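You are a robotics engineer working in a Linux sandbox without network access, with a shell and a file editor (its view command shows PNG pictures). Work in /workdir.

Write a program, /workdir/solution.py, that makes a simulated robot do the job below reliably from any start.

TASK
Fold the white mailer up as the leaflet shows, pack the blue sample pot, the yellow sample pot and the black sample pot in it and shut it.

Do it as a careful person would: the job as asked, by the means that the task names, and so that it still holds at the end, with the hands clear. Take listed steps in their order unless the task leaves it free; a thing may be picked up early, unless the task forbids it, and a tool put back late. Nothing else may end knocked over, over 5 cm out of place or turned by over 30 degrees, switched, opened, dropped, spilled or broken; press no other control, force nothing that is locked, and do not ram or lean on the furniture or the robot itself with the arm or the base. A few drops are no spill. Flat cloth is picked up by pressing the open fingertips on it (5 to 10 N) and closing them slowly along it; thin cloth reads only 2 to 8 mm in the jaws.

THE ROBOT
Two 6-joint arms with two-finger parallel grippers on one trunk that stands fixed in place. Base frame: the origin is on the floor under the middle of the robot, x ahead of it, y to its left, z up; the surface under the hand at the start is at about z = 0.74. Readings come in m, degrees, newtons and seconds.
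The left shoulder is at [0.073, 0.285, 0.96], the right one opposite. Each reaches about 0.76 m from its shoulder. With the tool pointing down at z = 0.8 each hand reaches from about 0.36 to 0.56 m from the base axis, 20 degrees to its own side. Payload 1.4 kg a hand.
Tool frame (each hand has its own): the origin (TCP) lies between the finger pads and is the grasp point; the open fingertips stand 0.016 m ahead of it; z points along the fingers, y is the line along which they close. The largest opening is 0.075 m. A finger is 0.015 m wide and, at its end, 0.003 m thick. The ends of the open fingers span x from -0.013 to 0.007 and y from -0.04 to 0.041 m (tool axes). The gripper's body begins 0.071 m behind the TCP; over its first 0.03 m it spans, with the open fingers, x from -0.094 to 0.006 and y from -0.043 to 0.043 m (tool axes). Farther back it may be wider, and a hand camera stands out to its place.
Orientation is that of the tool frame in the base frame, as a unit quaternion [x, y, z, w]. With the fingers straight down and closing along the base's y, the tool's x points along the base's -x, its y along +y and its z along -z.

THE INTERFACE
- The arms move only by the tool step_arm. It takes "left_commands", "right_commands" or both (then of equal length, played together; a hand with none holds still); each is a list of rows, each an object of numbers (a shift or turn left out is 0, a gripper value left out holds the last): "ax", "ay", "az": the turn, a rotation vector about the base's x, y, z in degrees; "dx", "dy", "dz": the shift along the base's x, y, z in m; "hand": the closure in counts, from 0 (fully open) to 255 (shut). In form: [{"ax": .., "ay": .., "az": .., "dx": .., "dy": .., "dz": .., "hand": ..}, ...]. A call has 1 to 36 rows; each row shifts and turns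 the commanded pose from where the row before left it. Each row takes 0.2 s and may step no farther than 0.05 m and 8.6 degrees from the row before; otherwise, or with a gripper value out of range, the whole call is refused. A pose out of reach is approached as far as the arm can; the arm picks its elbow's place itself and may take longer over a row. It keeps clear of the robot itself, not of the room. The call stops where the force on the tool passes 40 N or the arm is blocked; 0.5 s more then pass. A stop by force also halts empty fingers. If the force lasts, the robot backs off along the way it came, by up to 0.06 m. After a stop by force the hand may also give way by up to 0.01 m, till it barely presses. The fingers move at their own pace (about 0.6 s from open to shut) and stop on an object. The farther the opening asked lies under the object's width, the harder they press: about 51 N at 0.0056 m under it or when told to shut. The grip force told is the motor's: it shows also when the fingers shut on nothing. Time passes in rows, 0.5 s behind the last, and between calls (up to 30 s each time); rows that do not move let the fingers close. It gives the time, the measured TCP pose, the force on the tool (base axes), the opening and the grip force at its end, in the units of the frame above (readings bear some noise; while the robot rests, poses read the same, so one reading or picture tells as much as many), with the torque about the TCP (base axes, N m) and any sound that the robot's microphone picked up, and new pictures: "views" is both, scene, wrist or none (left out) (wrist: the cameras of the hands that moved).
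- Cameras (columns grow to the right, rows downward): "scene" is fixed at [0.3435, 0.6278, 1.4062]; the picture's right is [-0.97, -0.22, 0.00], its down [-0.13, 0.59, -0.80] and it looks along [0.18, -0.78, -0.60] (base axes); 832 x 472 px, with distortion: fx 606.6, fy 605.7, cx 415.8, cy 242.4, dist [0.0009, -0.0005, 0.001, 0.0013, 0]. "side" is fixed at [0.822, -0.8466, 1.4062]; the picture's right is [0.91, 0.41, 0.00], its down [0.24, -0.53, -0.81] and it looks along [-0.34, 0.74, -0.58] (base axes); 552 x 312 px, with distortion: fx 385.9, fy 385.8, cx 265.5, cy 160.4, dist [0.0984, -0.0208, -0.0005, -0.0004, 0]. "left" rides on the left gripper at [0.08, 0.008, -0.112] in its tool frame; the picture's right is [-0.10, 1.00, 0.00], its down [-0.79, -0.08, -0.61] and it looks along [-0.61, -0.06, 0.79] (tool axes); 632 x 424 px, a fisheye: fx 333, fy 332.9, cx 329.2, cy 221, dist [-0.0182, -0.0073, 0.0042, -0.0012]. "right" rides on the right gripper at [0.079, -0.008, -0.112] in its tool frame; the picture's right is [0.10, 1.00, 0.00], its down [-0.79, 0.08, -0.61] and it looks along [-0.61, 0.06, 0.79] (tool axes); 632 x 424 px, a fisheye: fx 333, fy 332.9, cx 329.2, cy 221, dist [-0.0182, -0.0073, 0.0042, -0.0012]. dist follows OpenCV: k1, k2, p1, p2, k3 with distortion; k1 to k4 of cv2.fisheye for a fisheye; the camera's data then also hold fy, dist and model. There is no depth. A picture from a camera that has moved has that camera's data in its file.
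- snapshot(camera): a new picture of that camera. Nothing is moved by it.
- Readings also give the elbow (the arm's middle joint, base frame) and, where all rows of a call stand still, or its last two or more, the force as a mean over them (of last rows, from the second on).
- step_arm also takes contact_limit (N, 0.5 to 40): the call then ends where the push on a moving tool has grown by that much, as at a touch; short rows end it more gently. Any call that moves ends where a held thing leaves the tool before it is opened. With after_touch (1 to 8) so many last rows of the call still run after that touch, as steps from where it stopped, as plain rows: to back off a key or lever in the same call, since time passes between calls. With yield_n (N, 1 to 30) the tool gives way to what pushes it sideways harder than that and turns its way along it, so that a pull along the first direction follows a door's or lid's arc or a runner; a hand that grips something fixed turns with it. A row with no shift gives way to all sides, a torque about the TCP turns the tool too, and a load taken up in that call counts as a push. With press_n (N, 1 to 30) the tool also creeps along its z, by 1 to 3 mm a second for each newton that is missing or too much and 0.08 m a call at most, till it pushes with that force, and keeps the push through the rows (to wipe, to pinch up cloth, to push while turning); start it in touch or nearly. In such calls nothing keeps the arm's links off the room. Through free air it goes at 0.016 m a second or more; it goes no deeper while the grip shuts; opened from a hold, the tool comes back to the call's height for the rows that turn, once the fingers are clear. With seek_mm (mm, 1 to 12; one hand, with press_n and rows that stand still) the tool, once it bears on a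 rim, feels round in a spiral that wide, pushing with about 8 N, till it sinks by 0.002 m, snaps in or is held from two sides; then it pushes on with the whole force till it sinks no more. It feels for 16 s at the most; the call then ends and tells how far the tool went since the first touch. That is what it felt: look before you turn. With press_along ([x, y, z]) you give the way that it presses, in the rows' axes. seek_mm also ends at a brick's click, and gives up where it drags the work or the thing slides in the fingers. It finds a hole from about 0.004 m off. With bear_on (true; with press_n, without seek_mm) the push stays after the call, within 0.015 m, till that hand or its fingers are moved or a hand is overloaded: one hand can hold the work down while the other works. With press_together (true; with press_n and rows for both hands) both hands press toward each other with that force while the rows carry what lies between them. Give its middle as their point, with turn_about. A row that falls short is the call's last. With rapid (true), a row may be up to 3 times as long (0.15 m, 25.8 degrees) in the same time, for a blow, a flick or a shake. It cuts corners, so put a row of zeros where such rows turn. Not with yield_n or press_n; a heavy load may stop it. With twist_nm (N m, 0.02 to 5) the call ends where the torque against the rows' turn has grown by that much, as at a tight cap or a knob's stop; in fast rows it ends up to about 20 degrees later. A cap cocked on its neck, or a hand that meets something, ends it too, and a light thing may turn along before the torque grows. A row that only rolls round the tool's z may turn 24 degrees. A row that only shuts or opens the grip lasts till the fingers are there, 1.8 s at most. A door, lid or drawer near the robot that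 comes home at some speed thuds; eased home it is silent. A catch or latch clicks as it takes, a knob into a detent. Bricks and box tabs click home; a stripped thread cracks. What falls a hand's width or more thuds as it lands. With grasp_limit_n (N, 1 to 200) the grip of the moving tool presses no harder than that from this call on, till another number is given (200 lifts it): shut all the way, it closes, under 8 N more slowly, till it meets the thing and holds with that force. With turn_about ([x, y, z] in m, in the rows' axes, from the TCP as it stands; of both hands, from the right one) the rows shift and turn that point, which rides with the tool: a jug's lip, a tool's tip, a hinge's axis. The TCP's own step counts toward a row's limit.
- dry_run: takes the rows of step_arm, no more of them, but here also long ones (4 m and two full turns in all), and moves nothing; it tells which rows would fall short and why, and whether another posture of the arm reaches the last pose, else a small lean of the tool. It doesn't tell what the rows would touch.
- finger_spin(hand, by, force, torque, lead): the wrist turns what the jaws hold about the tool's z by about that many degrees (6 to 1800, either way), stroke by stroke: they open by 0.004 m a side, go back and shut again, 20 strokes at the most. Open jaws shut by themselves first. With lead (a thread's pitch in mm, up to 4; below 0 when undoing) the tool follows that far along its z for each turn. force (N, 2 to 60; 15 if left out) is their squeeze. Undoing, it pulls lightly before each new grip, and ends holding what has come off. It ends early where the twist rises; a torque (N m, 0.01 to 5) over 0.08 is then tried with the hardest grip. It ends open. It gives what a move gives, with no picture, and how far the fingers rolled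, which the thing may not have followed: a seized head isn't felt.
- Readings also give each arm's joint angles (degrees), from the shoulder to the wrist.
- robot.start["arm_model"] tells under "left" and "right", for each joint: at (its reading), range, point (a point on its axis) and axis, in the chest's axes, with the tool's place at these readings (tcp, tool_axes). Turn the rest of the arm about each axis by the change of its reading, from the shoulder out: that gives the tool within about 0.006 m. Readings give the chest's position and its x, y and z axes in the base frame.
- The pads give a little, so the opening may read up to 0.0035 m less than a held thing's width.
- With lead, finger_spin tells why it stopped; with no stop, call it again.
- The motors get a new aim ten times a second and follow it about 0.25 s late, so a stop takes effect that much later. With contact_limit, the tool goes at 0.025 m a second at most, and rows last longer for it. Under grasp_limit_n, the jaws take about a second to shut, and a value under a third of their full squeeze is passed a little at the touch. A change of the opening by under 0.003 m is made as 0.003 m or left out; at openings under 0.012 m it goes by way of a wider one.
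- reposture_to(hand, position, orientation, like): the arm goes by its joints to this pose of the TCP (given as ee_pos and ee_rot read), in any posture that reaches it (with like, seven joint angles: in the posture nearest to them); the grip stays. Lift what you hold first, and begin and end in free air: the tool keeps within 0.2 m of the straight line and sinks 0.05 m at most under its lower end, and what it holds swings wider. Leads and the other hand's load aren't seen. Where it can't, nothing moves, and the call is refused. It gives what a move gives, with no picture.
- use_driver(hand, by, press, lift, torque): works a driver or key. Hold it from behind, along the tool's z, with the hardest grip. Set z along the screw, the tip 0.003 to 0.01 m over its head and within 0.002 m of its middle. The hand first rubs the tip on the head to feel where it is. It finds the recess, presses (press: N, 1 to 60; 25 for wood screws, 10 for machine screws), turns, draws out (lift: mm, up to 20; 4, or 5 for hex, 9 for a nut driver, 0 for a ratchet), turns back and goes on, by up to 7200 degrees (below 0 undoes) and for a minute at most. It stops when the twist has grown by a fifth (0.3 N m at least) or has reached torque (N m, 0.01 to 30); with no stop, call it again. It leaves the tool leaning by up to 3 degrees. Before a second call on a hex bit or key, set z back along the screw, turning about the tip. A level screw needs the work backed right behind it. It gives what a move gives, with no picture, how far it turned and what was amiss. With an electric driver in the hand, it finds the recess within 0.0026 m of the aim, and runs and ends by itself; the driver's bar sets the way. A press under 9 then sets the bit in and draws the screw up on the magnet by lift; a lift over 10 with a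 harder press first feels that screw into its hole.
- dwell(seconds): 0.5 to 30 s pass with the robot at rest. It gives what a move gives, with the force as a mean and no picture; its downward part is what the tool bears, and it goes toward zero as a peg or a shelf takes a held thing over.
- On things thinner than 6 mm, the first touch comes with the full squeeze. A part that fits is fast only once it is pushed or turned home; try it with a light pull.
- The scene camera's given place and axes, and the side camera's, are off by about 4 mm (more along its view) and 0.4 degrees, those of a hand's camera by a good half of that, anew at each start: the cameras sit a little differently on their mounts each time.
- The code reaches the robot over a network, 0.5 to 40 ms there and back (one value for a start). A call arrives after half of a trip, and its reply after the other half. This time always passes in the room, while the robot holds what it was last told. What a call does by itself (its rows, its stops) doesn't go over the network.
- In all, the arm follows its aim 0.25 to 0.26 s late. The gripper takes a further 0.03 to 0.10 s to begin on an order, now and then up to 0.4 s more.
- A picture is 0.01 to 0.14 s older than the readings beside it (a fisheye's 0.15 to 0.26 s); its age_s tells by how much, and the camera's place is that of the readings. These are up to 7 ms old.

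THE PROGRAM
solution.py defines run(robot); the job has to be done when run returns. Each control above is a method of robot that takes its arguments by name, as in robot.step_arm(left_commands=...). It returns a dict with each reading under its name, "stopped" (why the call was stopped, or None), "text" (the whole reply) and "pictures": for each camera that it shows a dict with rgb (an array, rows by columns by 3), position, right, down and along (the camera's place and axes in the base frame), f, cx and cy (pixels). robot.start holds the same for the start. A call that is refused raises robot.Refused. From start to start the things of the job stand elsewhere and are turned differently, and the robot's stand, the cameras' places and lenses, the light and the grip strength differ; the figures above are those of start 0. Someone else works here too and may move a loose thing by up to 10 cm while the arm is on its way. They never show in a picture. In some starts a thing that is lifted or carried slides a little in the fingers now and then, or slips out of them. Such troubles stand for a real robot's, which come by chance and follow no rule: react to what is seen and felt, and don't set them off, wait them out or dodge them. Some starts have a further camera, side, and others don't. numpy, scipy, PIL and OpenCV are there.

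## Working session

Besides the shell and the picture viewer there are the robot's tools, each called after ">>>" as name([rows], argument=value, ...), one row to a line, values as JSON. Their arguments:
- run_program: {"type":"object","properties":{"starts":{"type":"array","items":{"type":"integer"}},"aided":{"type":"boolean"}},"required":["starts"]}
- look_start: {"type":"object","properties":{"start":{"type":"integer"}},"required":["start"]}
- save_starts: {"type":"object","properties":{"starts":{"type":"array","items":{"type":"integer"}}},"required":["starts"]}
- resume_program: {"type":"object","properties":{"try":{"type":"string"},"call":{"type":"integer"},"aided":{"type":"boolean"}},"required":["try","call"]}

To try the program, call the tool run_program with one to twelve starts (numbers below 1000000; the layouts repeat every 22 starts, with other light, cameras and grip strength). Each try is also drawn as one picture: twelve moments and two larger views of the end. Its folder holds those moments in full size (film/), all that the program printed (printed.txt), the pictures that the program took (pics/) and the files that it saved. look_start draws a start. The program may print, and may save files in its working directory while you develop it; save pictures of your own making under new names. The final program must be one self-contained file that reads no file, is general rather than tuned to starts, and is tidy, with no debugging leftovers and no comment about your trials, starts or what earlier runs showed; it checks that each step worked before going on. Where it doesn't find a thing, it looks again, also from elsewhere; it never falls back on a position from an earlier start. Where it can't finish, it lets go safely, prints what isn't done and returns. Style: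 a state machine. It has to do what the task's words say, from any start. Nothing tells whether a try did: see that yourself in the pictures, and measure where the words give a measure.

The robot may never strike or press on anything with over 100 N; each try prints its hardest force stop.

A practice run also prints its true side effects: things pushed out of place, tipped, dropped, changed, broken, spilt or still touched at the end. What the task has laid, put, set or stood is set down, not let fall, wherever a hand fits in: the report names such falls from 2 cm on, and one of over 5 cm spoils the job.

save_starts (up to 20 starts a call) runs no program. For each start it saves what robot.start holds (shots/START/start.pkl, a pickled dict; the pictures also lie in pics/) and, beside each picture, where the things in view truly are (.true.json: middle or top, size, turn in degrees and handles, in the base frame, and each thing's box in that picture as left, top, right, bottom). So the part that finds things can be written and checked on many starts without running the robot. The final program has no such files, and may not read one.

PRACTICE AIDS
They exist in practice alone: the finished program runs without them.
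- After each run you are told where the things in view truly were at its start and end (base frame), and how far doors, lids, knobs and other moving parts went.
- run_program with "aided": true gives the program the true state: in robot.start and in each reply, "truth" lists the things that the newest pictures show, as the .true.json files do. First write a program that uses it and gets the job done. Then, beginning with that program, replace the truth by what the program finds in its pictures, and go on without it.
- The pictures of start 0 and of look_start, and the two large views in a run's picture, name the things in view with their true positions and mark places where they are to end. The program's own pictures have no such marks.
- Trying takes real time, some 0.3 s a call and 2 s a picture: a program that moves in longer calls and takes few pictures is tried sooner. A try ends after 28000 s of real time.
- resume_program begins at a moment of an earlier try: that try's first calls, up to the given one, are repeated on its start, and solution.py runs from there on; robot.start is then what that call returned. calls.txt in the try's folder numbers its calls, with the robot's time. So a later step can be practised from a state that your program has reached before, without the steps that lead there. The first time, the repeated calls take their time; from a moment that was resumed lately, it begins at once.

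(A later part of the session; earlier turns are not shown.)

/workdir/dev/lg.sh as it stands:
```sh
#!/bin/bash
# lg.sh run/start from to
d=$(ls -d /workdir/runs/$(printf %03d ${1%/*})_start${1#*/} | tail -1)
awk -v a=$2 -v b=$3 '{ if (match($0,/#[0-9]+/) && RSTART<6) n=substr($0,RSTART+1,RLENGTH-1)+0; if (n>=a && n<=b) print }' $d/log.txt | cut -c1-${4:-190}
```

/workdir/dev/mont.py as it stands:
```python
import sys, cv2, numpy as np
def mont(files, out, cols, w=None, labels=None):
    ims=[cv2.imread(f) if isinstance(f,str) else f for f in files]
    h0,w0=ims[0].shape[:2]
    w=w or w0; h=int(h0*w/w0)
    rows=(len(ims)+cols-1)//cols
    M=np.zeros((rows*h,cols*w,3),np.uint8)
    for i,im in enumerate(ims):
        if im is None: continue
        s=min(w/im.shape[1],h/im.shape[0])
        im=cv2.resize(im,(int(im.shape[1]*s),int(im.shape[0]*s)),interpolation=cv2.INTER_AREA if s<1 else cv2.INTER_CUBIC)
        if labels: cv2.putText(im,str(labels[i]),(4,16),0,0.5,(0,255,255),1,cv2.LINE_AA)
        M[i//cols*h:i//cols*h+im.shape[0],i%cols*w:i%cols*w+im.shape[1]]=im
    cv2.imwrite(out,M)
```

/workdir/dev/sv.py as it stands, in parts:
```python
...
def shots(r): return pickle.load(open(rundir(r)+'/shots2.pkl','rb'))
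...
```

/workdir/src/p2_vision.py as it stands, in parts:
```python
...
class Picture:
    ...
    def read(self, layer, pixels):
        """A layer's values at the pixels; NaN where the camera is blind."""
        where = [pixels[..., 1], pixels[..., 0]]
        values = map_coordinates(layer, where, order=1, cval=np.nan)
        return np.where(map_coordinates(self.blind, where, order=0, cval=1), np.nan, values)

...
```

```bash
cd /workdir; dev/lg.sh 85/9 304 321 150; echo; dev/lg.sh 85/2 286 298 150; dev/lg.sh 85/2 328 358 150
```

```text
   #304 l(-86 149 189) o(-60 28 -0.0) e(-1 2 -1) F(1 1 0) w74.9
  #306 look (387 91 -1) moved(-1 -0 -0) sup 0.82 err[-0.9 -0.9  0. ] low 49/47 lwt 19/19
#306 t=541 real=712 == shift_mailer left
   #307 l(-61 267 159) o(0 15 -0.2) e(-2 -2 -1) F(0 -1 1) w74.9
   #308 r(-64 -148 41) o(91 31 -1.2) e(3 4 2) F(2 2 -0) w2.7
   #309 r(-72 -155 105) o(91 30 0.4) e(-5 -2 -4) F(-0 2 -3) w29.6
#309 t=547 real=720 == raise_back_wall right
   #310 l(-87 148 188) o(-59 28 -0.0) e(-2 1 -2) F(1 1 -2) w74.9 r(-90 -148 189) o(61 28 0.3) e(-4 -1 -1) F(-0 1 -0) w74.9
  #312 look (383 8 1) moved(3 8 1) sup 0.84 err[-1.2  1.5  0.3] bw 1/-0
   #313 l(-48 352 162) o(-2 15 -0.2) e(-2 -2 2) F(-1 -0 0) w74.9
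   #314 r(67 -97 112) o(4 1 0.5) e(-20 -8 77) F(-3 -1 -1) w35.0 ! right hand SHORT: row 9 (row 9: joint 4 at its end (1 is at the shoulder); short by 
  #315 anchor right 
   #316 r(68 -97 114) o(4 1 0.5) e(0 1 1) F(5 2 1) w0.0
raise_back_wall: the ear is not in the jaws
   #317 l(-64 352 217) o(-2 15 0.0) e(-0 -1 -3) F(1 -0 -3) w74.9
   #318 l(-64 351 216) o(-2 15 -0.0) e(-0 -0 -1) F(1 1 1) w74.9
   #319 l(-46 352 162) o(-1 15 -0.3) e(1 -2 2) F(-0 1 2) w74.9
   #320 r(64 -99 120) o(4 1 0.6) e(-1 0 -43) F(12 5 1) w25.8 ! right hand SHORT: row 3 (row 3: joint 4 at its end (1 is at the shoulder); short by 0.0
  #321 anchor right 

   #286 r(90 -119 27) o(0 23 52.8) e(2 1 1) F(1 -0 0) w2.0
   #287 r(90 -87 44) o(0 23 -1.9) e(18 7 22) F(2 1 6) w2.0
   #288 r(88 -56 22) o(3 26 -61.6) e(11 -0 34) F(7 7 4) w2.0
   #290 r(90 -98 44) o(-0 23 6.1) e(2 -3 5) F(0 0 1) w24.0
   #291 r(89 -99 107) o(-0 23 1.9) e(1 -1 -5) F(-1 -0 -2) w24.0
   #292 l(-74 152 200) o(-61 30 -0.2) e(6 1 10) F(-1 1 -1) w74.8 r(-85 -146 188) o(58 28 1.6) e(4 -1 -2) F(2 -1 1) w75.0
  #294 look (401 -85 1) moved(3 -6 -1) sup 0.88 err[-1.3 -0.2  0.4] lfe -1/-9 rfe 0/-9 rbe 85/84
#294 t=437 real=541 == fold_front_ear right
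   #295 l(-47 56 67) o(-89 33 1.2) e(13 -6 28) F(-3 3 8) w33.8
   #296 l(-48 56 66) o(-89 33 0.8) e(12 -6 26) F(-1 1 5) w0.0
fold_front_ear: the front wall is not in the jaws
   #297 l(-40 87 124) o(-89 35 0.8) e(7 -3 8) F(2 -2 -0) w26.0
   #298 l(-34 88 132) o(-89 37 0.6) e(5 -1 5) F(-2 1 -2) w26.0
  #328 look (414 -88 2) moved(4 4 0) sup 0.90 err[ 0.7 -1.3 -0. ] lfe -1/-9 row 48/47 rwt 21/20
#328 t=502 real=634 == shift_mailer right
   #329 r(-96 -267 159) o(-2 15 1.9) e(-1 1 -1) F(-3 1 -1) w74.5
   #330 l(-70 236 52) o(-92 33 1.4) e(14 -8 14) F(2 -3 0) w2.3
   #331 l(-80 242 118) o(-92 32 -0.6) e(5 -2 8) F(3 -3 -3) w30.2
#331 t=509 real=642 == fold_back_ear left
   #332 l(-78 146 198) o(-60 30 -0.4) e(7 -2 7) F(1 0 -1) w75.0 r(-86 -150 190) o(60 28 2.1) e(-1 -2 -0) F(0 -0 0) w74.5
  #334 look (397 81 -0) moved(17 -9 -0) sup 0.88 err[-0.5  0.1  0.4] lfe -1/-9 lbe 2/1
   #335 l(97 113 25) o(0 2 -2.5) e(8 -2 13) F(7 -1 -1) w68.0
   #336 l(90 117 -2) o(-0 0 -1.6) e(26 -19 58) F(-2 -0 19) w67.8
   #337 l(90 119 -1) o(0 -0 -1.9) e(26 -18 59) F(1 -1 17) w59.5
   #338 l(90 117 8) o(0 4 14.4) e(27 -5 57) F(4 0 16) w56.5
   #339 l(91 111 18) o(-0 10 35.2) e(25 12 70) F(6 -2 15) w51.5
   #340 l(96 123 57) o(0 3 0.3) e(7 -2 11) F(-4 1 0) w74.5
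   #341 r(-83 -148 191) o(60 28 1.7) e(1 0 1) F(-3 -0 -1) w74.5
  #343 look (397 81 -1) moved(0 -0 -0) sup 0.95 err[-1.8  0.3  0.1] lfe -2/-9 lbe 13/14
   #344 l(97 115 25) o(0 2 -1.9) e(7 0 13) F(-6 2 1) w66.5
   #345 l(90 119 0) o(0 -0 1.5) e(25 -14 57) F(0 0 17) w66.5
   #346 l(90 117 0) o(0 -0 1.0) e(25 -16 57) F(-2 1 17) w58.8
   #347 l(90 116 8) o(-0 4 14.8) e(27 -4 57) F(-1 1 16) w55.0
   #348 l(91 110 17) o(-1 9 35.3) e(25 13 70) F(3 -1 18) w52.7
   #349 l(97 122 58) o(0 2 -0.1) e(8 -2 13) F(-1 0 0) w74.7
   #350 r(-82 -148 191) o(61 28 1.7) e(1 0 1) F(0 -0 1) w74.5
  #352 look (397 80 -0) moved(-0 -1 0) sup 0.95 err[-1.6  1.1 -0.2] lfe -2/-9 lbe 21/21
   #353 r(-63 -442 161) o(0 15 2.0) e(1 -0 1) F(-4 2 -1) w74.5
   #354 l(97 144 50) o(-1 25 -50.0) e(8 0 12) F(-3 -0 2) w28.1
   #355 l(97 119 31) o(-1 26 -50.5) e(8 -0 13) F(-4 1 4) w28.1
   #356 l(96 118 32) o(-0 25 -50.2) e(7 0 6) F(2 0 -0) w0.0
fold_back_ear: the flap is not in the jaws
   #357 l(79 157 74) o(-0 27 -49.9) e(7 -2 7) F(5 1 -3) w26.0
   #358 l(84 155 140) o(-1 29 -50.4) e(5 -1 8) F(3 2 -2) w26.0
```

```bash
cd /workdir; dev/lg.sh 85/1 308 403 150 | grep -v "^   #3\(4[2-7]\)"
```

```text
   #308 l(-52 353 160) o(-1 15 -0.3) e(0 1 0) F(3 1 1) w75.0
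   #309 r(87 -92 40) o(1 0 0.2) e(-2 -2 5) F(-9 -4 0) w35.0
   #310 r(86 -92 39) o(0 0 0.3) e(-2 -2 3) F(-6 -2 0) w2.1
   #311 r(54 -92 46) o(1 43 0.2) e(5 3 11) F(1 2 5) w2.1
   #312 l(61 94 48) o(0 -3 -0.2) e(3 3 3) F(1 0 1) w35.0
   #313 l(59 90 45) o(-0 -3 -0.9) e(2 0 1) F(1 -1 1) w2.1
   #314 r(16 -95 100) o(0 35 -0.8) e(-1 -4 -2) F(4 3 -2) w30.1
   #315 r(-58 -374 161) o(-1 15 -0.2) e(1 -5 0) F(-2 1 -2) w74.8
   #316 l(44 83 30) o(0 44 -0.0) e(48 -21 45) F(-3 1 15) w2.1
#316 t=560 real=751 == roll_side right
   #317 r(-87 -152 190) o(60 27 -0.0) e(-2 -4 0) F(2 -0 0) w74.8
  #319 look (392 11 -7) moved(0 11 -7) sup 0.76 err[ 1.9 -0.4  0.1] lbe 90/98 row 45/44
   #320 r(-21 -182 66) o(0 21 40.2) e(2 -4 4) F(3 0 1) w0.0
   #321 r(-25 -76 98) o(0 20 29.6) e(-0 -6 0) F(-4 -4 1) w0.0
   #322 r(-24 -81 53) o(1 20 1.5) e(6 15 20) F(-2 -1 7) w44.2
   #323 r(-23 -79 9) o(0 20 1.6) e(7 7 9) F(-0 1 2) w37.4
   #324 r(-22 -82 14) o(-1 20 1.8) e(2 5 -3) F(-1 -2 -1) w15.4 ! stopped in row 6 (right hand): the held thing left the tool; the comma
   #325 l(26 83 29) o(8 44 -0.6) e(50 -17 44) F(-3 2 12) w2.1 r(-24 -84 14) o(-0 20 0.8) e(1 4 -4) F(1 2 -2) w15.3
#325 t=578 real=779 == latch_side right
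   #326 r(-24 -86 14) o(-0 20 0.5) e(0 2 -4) F(-0 -1 -0) w10.1
   #327 r(-27 -86 8) o(-0 19 -0.2) e(36 34 47) F(-0 -0 25) w8.8
   #328 r(-24 -87 12) o(-1 20 -0.1) e(0 -0 -0) F(3 4 -0) w8.8
   #329 r(-25 -89 24) o(-0 20 -0.4) e(-1 -3 -4) F(1 1 -4) w13.9
   #330 r(-26 -88 24) o(-0 20 -0.2) e(-1 -1 -4) F(0 0 0) w9.0
   #331 r(-28 -89 17) o(-0 19 -0.7) e(39 36 50) F(-3 -3 27) w9.0
   #332 r(-23 -88 24) o(-0 20 -0.2) e(0 -1 3) F(-3 -1 3) w9.0
   #333 r(-25 -90 26) o(-0 20 -0.3) e(-1 -2 -2) F(4 6 -3) w13.9
   #334 r(-25 -89 27) o(-0 20 -0.1) e(-1 -2 -1) F(4 5 0) w8.8
   #335 r(-29 -91 18) o(0 19 -1.1) e(43 39 54) F(-5 -4 31) w8.8
   #336 r(-25 -89 26) o(-0 20 0.1) e(-1 -0 3) F(-2 1 5) w8.8
   #337 r(-26 -91 26) o(-0 20 -0.3) e(-2 -1 -1) F(3 5 -2) w13.9
   #338 r(-28 -95 86) o(0 19 -1.1) e(-4 -5 -3) F(-0 -0 -4) w25.8
   #339 r(-25 -92 75) o(0 20 -0.4) e(-2 -4 2) F(0 1 2) w0.0
   #340 r(-30 -94 61) o(0 19 -1.4) e(22 18 32) F(2 -1 16) w0.0
   #341 r(-27 -93 107) o(0 20 -0.7) e(-3 -3 -3) F(0 0 -1) w0.0
latch_side: the tabs did not click home
#347 t=621 real=846 == latch_side right
#347 t=621 real=846 == roll_side right
#347 t=621 real=846 == raise_back_wall right
   #348 l(-112 138 182) o(-54 26 -0.2) e(-10 1 -8) F(-2 1 -1) w74.8 r(-72 -161 189) o(66 27 -0.5) e(-4 -5 -1) F(-1 -0 -1) w74.8
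  #351 look (380 12 2) moved(-12 -1 9) sup 0.68 err[-2.  -0.3  0.1] bw 86/90 rfe 84/90 row 53/90 rwt 18/79 riw 1/100
  ORACLE ['row', 'rwt', 'riw'] 
   #352 l(21 91 25) o(-1 36 0.4) e(-8 1 -6) F(2 -1 -0) w34.9
   #353 l(24 91 26) o(-1 37 0.1) e(-5 1 -5) F(0 1 1) w2.1
   #354 r(-68 -373 158) o(-2 15 -0.6) e(-4 -3 -2) F(-5 2 -2) w74.8
   #355 l(37 79 22) o(-3 40 0.5) e(34 -22 37) F(-5 3 21) w2.1
#355 t=633 real=865 == roll_side right
   #356 r(-88 -155 190) o(59 27 -0.7) e(-3 -7 1) F(-1 -0 -0) w74.8
  #358 look (386 6 -2) moved(-6 6 -2) sup 0.74 err[ 1.7 -1.   0.1] rfe 84/90 row 90/90
   #359 r(-25 -182 66) o(1 20 39.3) e(-2 -4 3) F(1 -1 2) w0.0
   #360 r(-28 -73 98) o(0 20 29.7) e(-2 -4 -0) F(-4 -2 1) w0.0
   #361 r(-33 -102 36) o(-0 18 -3.2) e(-2 -5 3) F(2 3 -0) w44.0
   #362 r(-32 -91 3) o(0 18 -1.5) e(-1 -4 3) F(-0 -0 2) w40.0
   #363 r(-27 -89 17) o(0 20 -0.7) e(-3 -2 -1) F(-0 2 -0) w16.0
#363 t=650 real=891 == latch_side right
   #364 r(-27 -90 17) o(0 20 -0.5) e(-3 -2 -1) F(1 2 -1) w9.0 ! heard: click, click
   #365 r(-30 -90 12) o(0 19 -1.1) e(37 30 46) F(-3 -1 27) w9.0
   #366 r(-26 -90 18) o(0 20 -0.5) e(-2 -0 1) F(1 3 -0) w9.0
   #367 r(-26 -95 86) o(-0 19 -0.7) e(-2 -4 -3) F(3 4 -2) w25.9
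   #368 r(-24 -93 75) o(0 20 -0.3) e(-0 -5 3) F(-0 -0 3) w0.0
   #369 r(-29 -93 63) o(0 19 -1.3) e(26 18 33) F(-0 -2 16) w0.0
   #370 r(-26 -92 107) o(0 19 -0.9) e(-2 -2 -3) F(-1 -1 -2) w0.0
   #371 r(-42 -372 157) o(3 15 -1.2) e(-1 -3 -3) F(2 1 -2) w74.8
   #372 l(-30 84 69) o(1 38 1.1) e(-6 -0 -9) F(3 -2 -2) w28.1
#372 t=667 real=921 == roll_side left
   #373 l(-100 144 181) o(-59 25 0.2) e(-8 0 -8) F(-2 -0 -1) w75.0 r(-82 -157 187) o(62 27 -0.7) e(-4 -6 -3) F(-0 -0 0) w74.8
  #375 look (386 11 0) moved(-1 5 3) sup 0.82 err[ 0.1 -1.9  0.3] rwt 86/80 riw 92/99
   #376 r(20 -94 28) o(-0 41 -1.1) e(-5 -4 0) F(-1 -1 1) w34.7
   #377 r(22 -93 29) o(-0 42 -1.0) e(-3 -3 1) F(-1 -1 1) w8.8
   #378 r(20 -92 26) o(0 41 -0.9) e(30 18 36) F(-5 -2 14) w8.8
   #379 l(-92 147 183) o(-61 26 0.4) e(-6 -1 -7) F(1 0 0) w75.0
  #381 look (386 9 0) moved(-0 -3 0) sup 0.76 err[ 0.2 -1.3  0.2] low 40/40 rwt 85/80 riw 91/100
   #382 l(-33 178 57) o(-1 19 -39.7) e(-8 1 -5) F(-5 -2 2) w0.0
   #383 l(-34 78 89) o(-1 18 -29.1) e(-7 7 -8) F(-0 4 1) w0.0
   #384 l(-32 85 36) o(-1 18 -0.0) e(-1 -10 3) F(-3 2 3) w44.1
   #385 l(-31 79 1) o(-1 18 -1.4) e(0 -7 1) F(1 -1 5) w37.2
   #386 l(-31 86 4) o(-0 18 0.1) e(-6 -1 -14) F(0 1 -0) w16.7 ! stopped in row 5 (left hand): the held thing left the tool; the comman
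   #387 l(-27 87 15) o(-0 19 -0.1) e(-2 -1 -3) F(1 -1 -1) w16.7 r(23 -88 26) o(-0 41 -0.5) e(32 20 36) F(-7 -4 16) w8.7
#387 t=694 real=961 == latch_side left
   #388 l(-27 90 15) o(-0 19 0.7) e(-3 2 -3) F(0 -1 -0) w8.7
   #389 l(-30 91 10) o(-0 19 0.9) e(40 -27 44) F(-3 2 27) w8.7
   #390 l(-26 90 15) o(-0 20 0.6) e(-2 1 1) F(2 -1 -1) w8.7
   #391 l(-26 91 25) o(-0 20 0.2) e(-2 1 -3) F(-0 -0 -2) w13.7
   #392 l(-27 90 25) o(-0 20 0.0) e(-3 0 -3) F(-3 4 0) w8.5
   #393 l(-30 92 18) o(-1 18 0.8) e(44 -29 49) F(-4 2 29) w8.5
   #394 l(-25 91 25) o(-0 19 0.3) e(-1 1 2) F(-3 2 3) w8.5
   #395 l(-26 90 26) o(-1 20 -0.3) e(-2 -0 -2) F(0 -1 -1) w13.9
   #396 l(-25 92 26) o(-0 20 -0.1) e(-1 1 -2) F(-1 1 -0) w8.5
   #397 l(-32 93 18) o(-1 18 0.6) e(47 -32 52) F(-3 2 31) w8.5
   #398 l(-25 92 26) o(-0 20 0.1) e(-1 -0 4) F(-1 -1 3) w8.5
   #399 l(-25 91 25) o(-1 20 -0.4) e(-0 -1 -3) F(-1 -1 -2) w14.6
   #400 l(-26 93 87) o(-0 19 -0.3) e(-2 0 -3) F(0 0 -3) w26.6
   #401 l(-23 91 75) o(-0 20 -0.7) e(0 1 3) F(-3 3 2) w0.0
   #402 l(-28 92 63) o(-1 19 0.2) e(29 -18 32) F(-1 1 18) w0.0
   #403 l(-27 91 109) o(-0 20 -0.1) e(-2 -1 -1) F(0 -1 -1) w0.0
latch_side: the tabs did not click home
```

```bash
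cd /workdir; grep -E "#4(12|18|48) look" runs/085_start1/log.txt | cut -c1-200; cat > /tmp/t.py <<'EOF'
exec(open('/workdir/dev/sv.py').read().split("if __name__")[0])
ab=lambda k:''.join(w[0] for w in k.split()) if 'wing' not in k else k[0]+'W'
for r,ns in (('85/1',(319,351,358,375,381,412)),('85/10',(333,382,424))):
  for s in shots(r):
    if s['n'] in ns and s['true']: print(r,s['n'],' '.join(f'{ab(k)} {v:.1f}' for k,v in s['true'][2].items()))
EOF
python3 /tmp/t.py; python3 dev/sv.py 85/1 349-350 410-411 -z 0,0,40,300 -c 2 -w 600; dev/lg.sh 85/10 338 372 150
```

```text
  #412 look (389 11 0) moved(4 3 -0) sup 0.72 err[ 0.6 -1.9  0.1] lfe 80/89 lwt 15/54 liw 0/66 rwt 88/80 riw 90/99
  #418 look (390 12 1) moved(1 1 0) sup 0.78 err[-0.1 -2.4 -0.2] lfe 80/89 low 52/51 rwt 87/81 riw 90/100
  #448 look (388 36 3) moved(-2 24 2) sup 0.69 err[ 0.2 -1.5  0.3] lfe 80/65 lbe 89/79 low 56/12 lwt 55/91 liw 64/-7 rwt 90/83 riw 89/100
85/1 319 fw 86.7 bw 89.6 l -0.0 tf 0.2 lfe 88.5 lbe 97.8 lW 1.2 low 45.1 lwt 17.3 liw 1.2 rfe 88.4 rbe 88.8 rW 1.3 row 43.9 rwt 17.2 riw 1.1
85/1 351 fw 86.7 bw 89.6 l -0.0 tf 0.2 lfe 84.6 lbe 90.6 lW 1.1 low 44.3 lwt 17.2 liw 1.2 rfe 89.5 rbe 88.8 rW 1.2 row 89.6 rwt 79.3 riw 99.9
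85/1 358 fw 87.6 bw 86.7 l -1.3 tf 0.2 lfe 85.4 lbe 92.4 lW 1.1 low 44.1 lwt 17.2 liw 1.2 rfe 89.5 rbe 89.5 rW 1.2 row 89.6 rwt 79.3 riw 99.9
85/1 375 fw 87.6 bw 86.7 l -1.3 tf 0.2 lfe 84.4 lbe 90.5 lW 1.1 low 40.0 lwt 17.1 liw 1.1 rfe 89.5 rbe 89.5 rW 1.1 row 89.6 rwt 80.0 riw 99.2
85/1 381 fw 88.2 bw 86.7 l -1.0 tf 0.2 lfe 84.4 lbe 90.4 lW 1.1 low 40.0 lwt 17.1 liw 1.1 rfe 89.8 rbe 89.8 rW 1.1 row 90.3 rwt 80.2 riw 100.1
85/1 412 fw 88.2 bw 86.7 l -1.0 tf 0.2 lfe 88.6 lbe 88.5 lW 1.0 low 50.8 lwt 53.6 liw 65.8 rfe 89.5 rbe 89.8 rW 1.1 row 89.6 rwt 80.1 riw 99.2
85/10 382 fw 86.8 bw 89.5 l -0.0 tf 0.0 lfe 85.9 lbe 89.7 lW 1.3 low 49.6 lwt 44.1 liw 61.0 rfe 83.4 rbe 90.2 rW 1.1 row 40.6 rwt 20.1 riw 1.0
85/10 424 fw 79.1 bw 87.5 l -0.4 tf 0.0 lfe 73.7 lbe 89.6 lW 1.2 low 22.7 lwt 71.3 liw -6.4 rfe 70.5 rbe 90.3 rW 1.0 row 35.0 rwt 19.6 riw 0.9
['349 left', '350 right', '411 left']
  #338 look (390 -2 -0) moved(10 -2 -0) sup 0.87 err[-1.   0.5 -0.2] bw 0/-0
   #339 r(-60 -357 159) o(1 15 -0.1) e(-1 1 -1) F(3 1 1) w75.1
   #340 l(91 92 33) o(0 2 1.0) e(2 1 -3) F(-1 1 1) w35.2
   #341 l(90 91 33) o(-0 2 1.1) e(2 1 -2) F(1 0 0) w1.9
   #342 l(60 91 45) o(1 45 0.8) e(11 -3 9) F(-0 -1 8) w1.9
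   #343 r(61 -92 48) o(0 -2 0.1) e(3 -1 3) F(3 2 2) w35.2
   #344 r(59 -88 47) o(0 -3 0.5) e(1 2 2) F(-2 -1 -1) w2.2
   #345 l(20 96 94) o(1 36 1.4) e(3 4 -9) F(4 -3 -2) w30.0
   #346 l(-55 370 154) o(1 16 1.4) e(6 6 -6) F(-2 -1 -2) w74.7
   #347 r(35 -86 27) o(0 43 -0.1) e(44 23 46) F(-6 -3 18) w1.9
#347 t=597 real=772 == roll_side left
   #348 l(-79 151 184) o(-59 29 1.2) e(5 3 -6) F(0 -1 0) w74.7
  #350 look (398 -3 4) moved(6 -3 4) sup 0.81 err[-0.7 -0.5 -0.2] low 25/24
   #351 l(-19 181 57) o(1 21 -38.8) e(4 3 -4) F(-4 -0 2) w0.0
   #352 l(-23 77 91) o(1 20 -28.3) e(2 6 -6) F(-1 2 1) w0.0
   #353 l(-18 84 39) o(1 21 0.4) e(11 -12 6) F(2 -3 2) w44.4
   #354 l(-18 79 3) o(1 21 -0.4) e(12 -7 3) F(0 0 2) w37.4
   #355 l(-18 82 7) o(1 21 -0.4) e(6 -6 -11) F(-1 -0 0) w14.4 ! stopped in row 6 (left hand): the held thing left the tool; the comman
   #356 l(-22 86 16) o(0 20 -0.3) e(2 -1 -2) F(-0 -1 -1) w17.4 r(23 -84 26) o(-4 43 0.3) e(47 22 45) F(-4 -2 17) w1.9
#356 t=615 real=803 == latch_side left
   #357 l(-22 86 16) o(0 20 -0.4) e(2 -2 -1) F(1 -2 -0) w8.9
   #358 l(-24 87 10) o(0 19 0.2) e(41 -31 47) F(-3 2 28) w8.5
   #359 l(-22 86 16) o(1 20 -0.1) e(2 -0 1) F(3 -4 0) w8.5
   #360 l(-24 84 25) o(0 20 0.1) e(0 -1 -3) F(0 -1 -3) w13.7
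   #361 l(-24 86 25) o(0 20 0.5) e(-0 0 -3) F(1 1 -0) w8.9
   #362 l(-27 88 17) o(0 19 0.8) e(43 -34 51) F(-6 2 27) w8.9
   #363 l(-24 86 24) o(0 20 0.1) e(0 -0 4) F(3 -3 1) w8.9
   #364 l(-24 89 28) o(0 20 0.4) e(-0 3 -0) F(-1 1 -2) w13.7
   #365 l(-25 87 28) o(-0 20 0.3) e(-1 1 -0) F(0 -0 1) w8.5
   #366 l(-32 87 19) o(-0 19 1.1) e(44 -37 55) F(-3 3 30) w8.5
   #367 l(-25 86 27) o(0 20 -0.0) e(-1 -0 5) F(3 -3 2) w8.5
   #368 l(-26 84 28) o(-0 20 -0.2) e(-2 -2 -0) F(2 -1 -2) w12.6
   #369 l(-31 88 87) o(-1 19 0.6) e(-6 1 -3) F(-3 4 -1) w26.6
   #370 l(-27 85 74) o(-1 20 0.4) e(-3 0 2) F(0 1 3) w0.0
   #371 l(-29 83 65) o(-1 19 -0.1) e(26 -24 37) F(-0 -1 16) w0.0
   #372 l(-29 87 108) o(-1 19 0.6) e(-4 0 -2) F(0 -1 -2) w0.0
latch_side: the tabs did not click home
```

View /workdir/dev/m1.png

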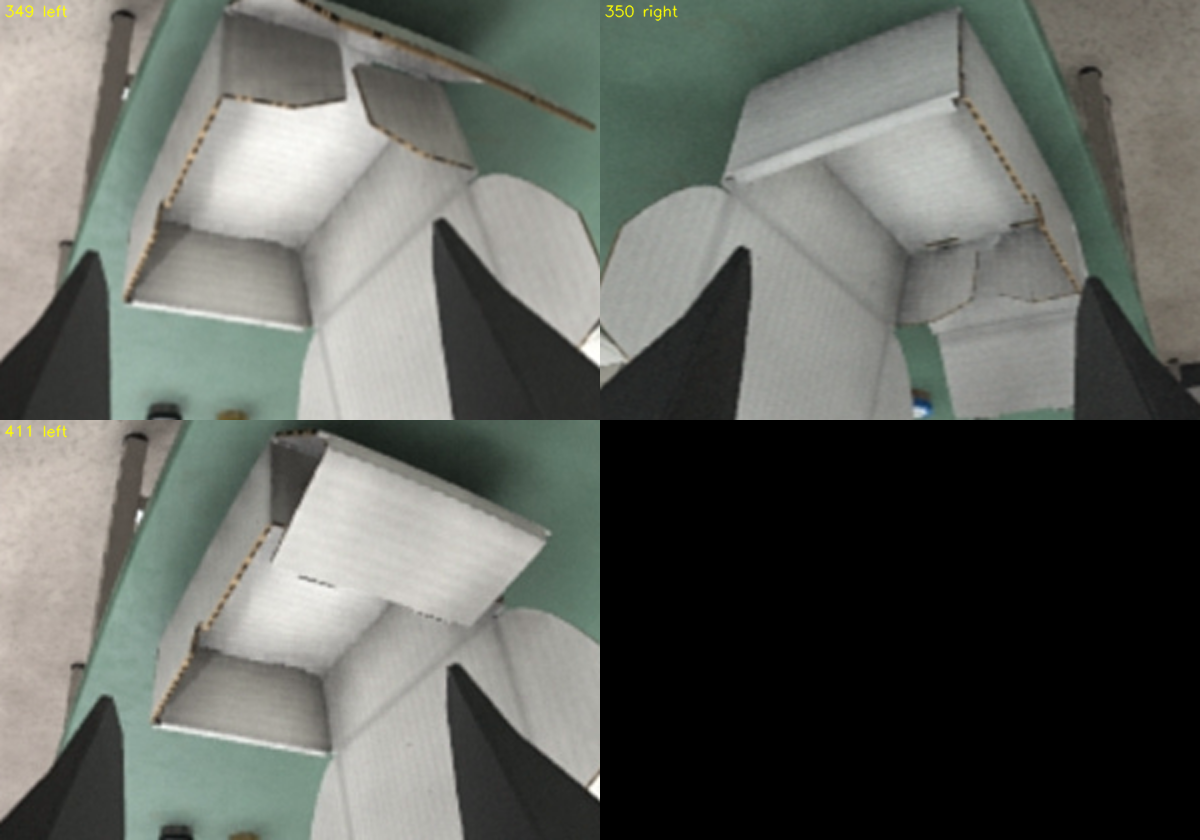

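```bash
cd /workdir; wc -l src/*.py; cat src/p3_robot.py
```

```text
  249 src/p1_geometry.py
  262 src/p2_vision.py
  269 src/p3_robot.py
  888 src/p4_job.py
 1668 total
# ---------------------------------------------------------------- the robot

JOINTS = [0, 1, 3, 4, 5, 6]
STIFFNESS = np.array([75e3, 75e3, 75e3, 11e3, 11e3, 10e3])  # of the joints, N mm per radian

Way = namedtuple('Way', 'pose jaws step force lever', defaults=(None,) * 5)


class Setback(Exception):
    """A step went wrong in a way that letting go and trying again may mend."""


def way(frame, point, axes, jaws=None, push=None, step=None, lever=TIP):
    """The tool's point lever at a point of the frame, pressing with push; jaws is the opening."""
    axes = frame.R @ axes
    force = None if push is None else frame.R @ push
    return Way(Frame(frame @ point - axes @ lever, axes), jaws, step, force, lever)


def jaws(opening):
    return Way(jaws=opening)


PAUSE = Way()


class Arm:
    """An arm's kinematics, with a learnt linear model of how far the tool is off its readings."""
    SPREAD = np.r_[[0.025] * 6, [10] * 3, [0.015] * 3, [0.001] * 3, [0.003] * 6, [0.25] * 6,
                   [1] * 12, [2.5] * 3, [0.004] * 3]
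    NOISE = np.diag([0.8] * 3 + [0.002] * 3) ** 2

    def __init__(self, start, hand):
        model = start['arm_model'][hand]
        chest = np.array(start['chest position'])
        self.zero = np.radians(model['at'])[JOINTS]
        self.low, self.high = np.radians(model['range'])[JOINTS].T
        self.points = 1000 * (chest + model['point'])[JOINTS]
        self.axes = unit(np.array(model['axis'])[JOINTS])
        self.tool = Frame(1000 * (chest + model['tcp']),
                          Rotation.from_matrix(np.transpose(model['tool_axes'])).as_matrix())
        self.forget()

    def forget(self):
        self.errors = np.zeros(len(self.SPREAD))
        self.covariance = np.diag(self.SPREAD ** 2)

    def links(self, q):
        """The tool's pose, its Jacobian, and each joint's place and link frame."""
        link, places, links = Frame(), [], []
        for point, axis, angle in zip(self.points, self.axes, q - self.zero):
            places.append(link @ point)
            turn = rot(axis * angle)
            link = link @ Frame(point - turn @ point, turn)
            links.append(link)
        pose = link @ self.tool
        axes = np.array([link.R @ axis for link, axis in zip(links, self.axes)])
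        return pose, np.vstack([np.cross(axes, pose.p - places).T, axes.T]), places, links

    def solve(self, pose, q=None):
        """Joint angles for a pose, and the degrees left to the joints' limits (or -1)."""
        q = self.zero if q is None else q
        weights = np.array([1, 1, 1, 200, 200, 200])
        for _ in range(50):
            now, jacobian = self.links(q)[:2]
            error, jacobian = weights * now.twist_to(pose), weights[:, None] * jacobian
            if np.linalg.norm(error) < 0.05:
                return q, np.degrees(np.minimum(q - self.low, self.high - q).min())
            step = np.linalg.solve(jacobian.T @ jacobian + 100 * np.eye(6), jacobian.T @ error)
            q = np.clip(q + step / max(1, abs(step).max() / 0.4), self.low, self.high)
        return q, -1

    def effects(self, q, lag=np.zeros(6), camera=False):
        """The twist of the tool (or of its camera) per unit of each error in the model."""
        pose, jacobian, places, links = self.links(q)
        masses = [(1, 1.4, (places[1] + places[2]) / 2), (2, 1.0, (places[2] + places[3]) / 2),
                  (3, 0.8, places[4]), (5, 0.8, pose @ (-30, 0, -100))]
        torques = np.array([
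            sum(jacobian[3:, j] @ np.cross(centre - places[j], [0, 0, -0.0098 * mass])
                for link, mass, centre in masses if j <= link) for j in range(6)])

        def shifts(axes):
            return np.vstack([axes, np.zeros((3, 3))])

        def turns(centre, axes):
            return np.vstack([np.cross(axes.T, pose.p - centre).T, axes])

        sag, play = jacobian * torques, jacobian * np.tanh(torques / 0.05)
        return np.hstack([jacobian, shifts(np.eye(3)), turns(places[0], np.eye(3)),
                          sag[:, 1:4] * [1, 1, 3], sag[:, 3:], play[:, 3:], jacobian * lag,
                          *[shifts(link.R) for link in links[:4]], camera * shifts(pose.R),
                          camera * turns(pose @ (80, 0, -112), pose.R)])

    def true(self, reading, q, lag=np.zeros(6)):
        return reading.nudged(self.effects(q, lag) @ self.errors)

    def command_for(self, pose, q):
        """The reading at which the tool truly has the pose, and the joint angles there."""
        for _ in range(2):
            q = self.solve(pose.nudged(-self.effects(q) @ self.errors), q)[0]
        return pose.nudged(-self.effects(q) @ self.errors), q

    def loaded(self, target, q):
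        """The pose to aim for so that the soft joints press with the waypoint's force."""
        if target.force is None:
            return target.pose
        jacobian = self.links(self.solve(target.pose, q)[0])[1]
        wrench = np.r_[target.force, np.cross(target.pose.R @ target.lever, target.force)]
        return target.pose.nudged(jacobian @ (jacobian.T @ wrench / STIFFNESS))

    def learn(self, effects, correction, remaining):
        """Takes in a camera's measured correction, and the covariance that remains of it."""
        spread = effects @ self.covariance @ effects.T + self.NOISE
        gain = self.covariance @ effects.T @ np.linalg.inv(spread)
        self.errors = self.errors + gain @ correction
        self.covariance = self.covariance - gain @ (spread - remaining) @ gain.T


class Bot:
    """Moves the hands through true poses and takes pictures."""
    HAND_SHAPE = [((-8, 0, -8), 25), ((-30, 0, -45), 50), ((-42, 0, -100), 62),
                  ((-42, 0, -170), 55), ((85, 0, -120), 22)]

    def __init__(self, robot):
        self.robot = robot
        self.state = robot.start
        self.arms = {hand: Arm(robot.start, hand) for hand in HANDS}
        self.commands = {hand: self.reading(hand) for hand in HANDS}
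        self.adrift = set()  # hands whose commanded pose is unknown, as a row fell short
        self.scene = None
        self.clicks = 0

    def reading(self, hand):
        return Frame(1000 * np.array(self.state[hand + '_ee_pos']),
                     Rotation.from_quat(self.state[hand + '_ee_rot']).as_matrix())

    def joints(self, hand):
        return np.radians(self.state[hand + '_joint angles'])[JOINTS]

    def width(self, hand):
        return 1000 * self.state[hand + '_gripper_width']

    def lag(self, hand):
        """How far each joint trails its command."""
        arm, q = self.arms[hand], self.joints(hand)
        lag = arm.solve(self.commands[hand], q)[0] - arm.solve(self.reading(hand), q)[0]
        return np.clip(lag, -0.012, 0.012)

    def pose(self, hand):
        return self.arms[hand].true(self.reading(hand), self.joints(hand), self.lag(hand))

    def aim(self, hand):
        arm, command = self.arms[hand], self.commands[hand]
        return arm.true(command, arm.solve(command, self.joints(hand))[0])

    def reaches(self, hand, target, margin=8):
        arm = self.arms[hand]
        return arm.solve(*arm.command_for(target.pose, self.joints(hand)))[1] > margin

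    def rows(self, hand, ways, step, turn):
        """The commanded pose and the opening for each row along the waypoints."""
        arm, pose, q, rows = self.arms[hand], self.aim(hand), self.joints(hand), []
        for target in ways:
            end = pose if target.pose is None else arm.loaded(target, q)
            twist = pose.twist_to(end)
            count = int(np.ceil(max(np.linalg.norm(twist[:3]) / (target.step or step),
                                    np.degrees(np.linalg.norm(twist[3:])) / turn, 0.5) - 1e-3))
            for k in range(1, count + 1):
                command, q = arm.command_for(pose.nudged(twist * k / count), q)
                rows.append((command, target.jaws))
            pose = end
        return rows

    def send(self, rows, squeeze):
        arguments = {} if squeeze is None else {'grasp_limit_n': squeeze}
        for hand in rows:
            arguments[hand + '_commands'] = commands = []
            for command, opening in rows[hand]:
                twist = self.commands[hand].twist_to(command)
                values = np.r_[twist[:3] / 1000, np.degrees(twist[3:])]
                commands.append(dict(zip(('dx', 'dy', 'dz', 'ax', 'ay', 'az'), values.tolist())))
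                if opening is not None:
                    commands[-1]['hand'] = int(255 * (1 - min(opening, OPEN) / OPEN))
                self.commands[hand] = command
        self.state = self.robot.step_arm(**arguments)
        heard = re.findall(r'^heard.*', self.state['text'], re.M)
        self.clicks += sum(line.count('click') for line in heard)
        self.adrift |= {hand for hand in rows if hand + ' hand out of reach' in self.state['text']}

    def anchor(self, hand):
        """Sets a hand's commanded pose to where it is."""
        reading = self.reading(hand)
        try:
            self.state = self.robot.reposture_to(
                hand=hand, position=list(self.state[hand + '_ee_pos']),
                orientation=list(self.state[hand + '_ee_rot']),
                like=list(self.state[hand + '_joint angles']))
        except self.robot.Refused:
            return
        self.commands[hand] = reading
        self.adrift.discard(hand)

    def both(self, ways, step=30, turn=7.5, squeeze=None):
        """Moves each hand through its waypoints, by steps of at most step and turn a row."""
        for hand in self.adrift & ways.keys():
            self.anchor(hand)
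        rows = {hand: self.rows(hand, ways[hand], step, turn) for hand in ways}
        count = max(map(len, rows.values()))
        rows = {hand: path + path[-1:] * (count - len(path)) for hand, path in rows.items()}
        slips = 0
        while any(rows.values()):
            self.send({hand: path[:36] for hand, path in rows.items()}, squeeze)
            if not self.state['stopped']:
                rows = {hand: path[36:] for hand, path in rows.items()}
                continue
            held, self.commands = self.commands, {hand: self.reading(hand) for hand in HANDS}
            self.adrift.clear()
            slips += 1
            if 'left the tool' not in self.state['text'] or slips > 4:
                raise Setback(self.state['stopped'])
            # A flap that moves in the fingers ends the call too: go on from where it stopped.
            count = len(next(iter(rows.values())))
            row = re.search(r'stopped in row (\d+)', self.state['text'])
            done = (int(row[1]) if row else min(count, 36)) - 1
            rows = {hand: rows.get(hand, [(held[hand], None)] * count)[done:] for hand in HANDS}
            rows = {hand: [(self.commands[hand].toward(path[0][0], share), None)
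                           for share in (0.25, 0.5, 0.75)] + path for hand, path in rows.items()}

    def move(self, hand, *ways, **options):
        self.both({hand: ways}, **options)

    def grip(self, hand, squeeze):
        """Shuts the jaws with that force and gives the opening that is left."""
        self.move(hand, jaws(0), squeeze=squeeze)
        return self.width(hand)

    def relax(self, hand):
        """Stops a hand pressing."""
        self.move(hand, Way(self.pose(hand)))

    def wait(self, seconds):
        self.state = self.robot.dwell(seconds=seconds)

    def spheres(self, hand):
        """Spheres that roughly fill a hand and its arm."""
        pose = self.pose(hand)
        places = self.arms[hand].links(self.joints(hand))[2]
        joints = [pose @ (-42, 0, -200), places[3], places[2] + [0, 0, 30], places[1]]
        return [(pose @ centre, radius) for centre, radius in self.HAND_SHAPE] + [
            (a + (b - a) * share, 55) for a, b in zip(joints, joints[1:])
            for share in (0.25, 0.5, 0.75, 1)]

    def camera_effects(self, hand):
        return self.arms[hand].effects(self.joints(hand), self.lag(hand), camera=True)

    def picture(self, camera):
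        data = self.robot.snapshot(camera=camera)['pictures'][camera]
        axes = Rotation.from_matrix(np.transpose([data['right'], data['down'], data['along']]))
        pose = Frame(1000 * np.array(data['position']), axes.as_matrix())
        obstacles = [sphere for hand in HANDS if hand != camera for sphere in self.spheres(hand)]
        if camera not in HANDS:
            pose, spread = self.scene or (pose, np.diag([6] * 3 + [0.008] * 3) ** 2)
            return Picture(data, pose, pose.p, spread, obstacles)
        arm, effects, tcp = self.arms[camera], self.camera_effects(camera), self.reading(camera).p
        twist = effects @ arm.errors
        spread = effects @ arm.covariance @ effects.T + arm.NOISE
        return Picture(data, pose.nudged(twist, tcp), tcp + twist[:3], spread, obstacles)
```

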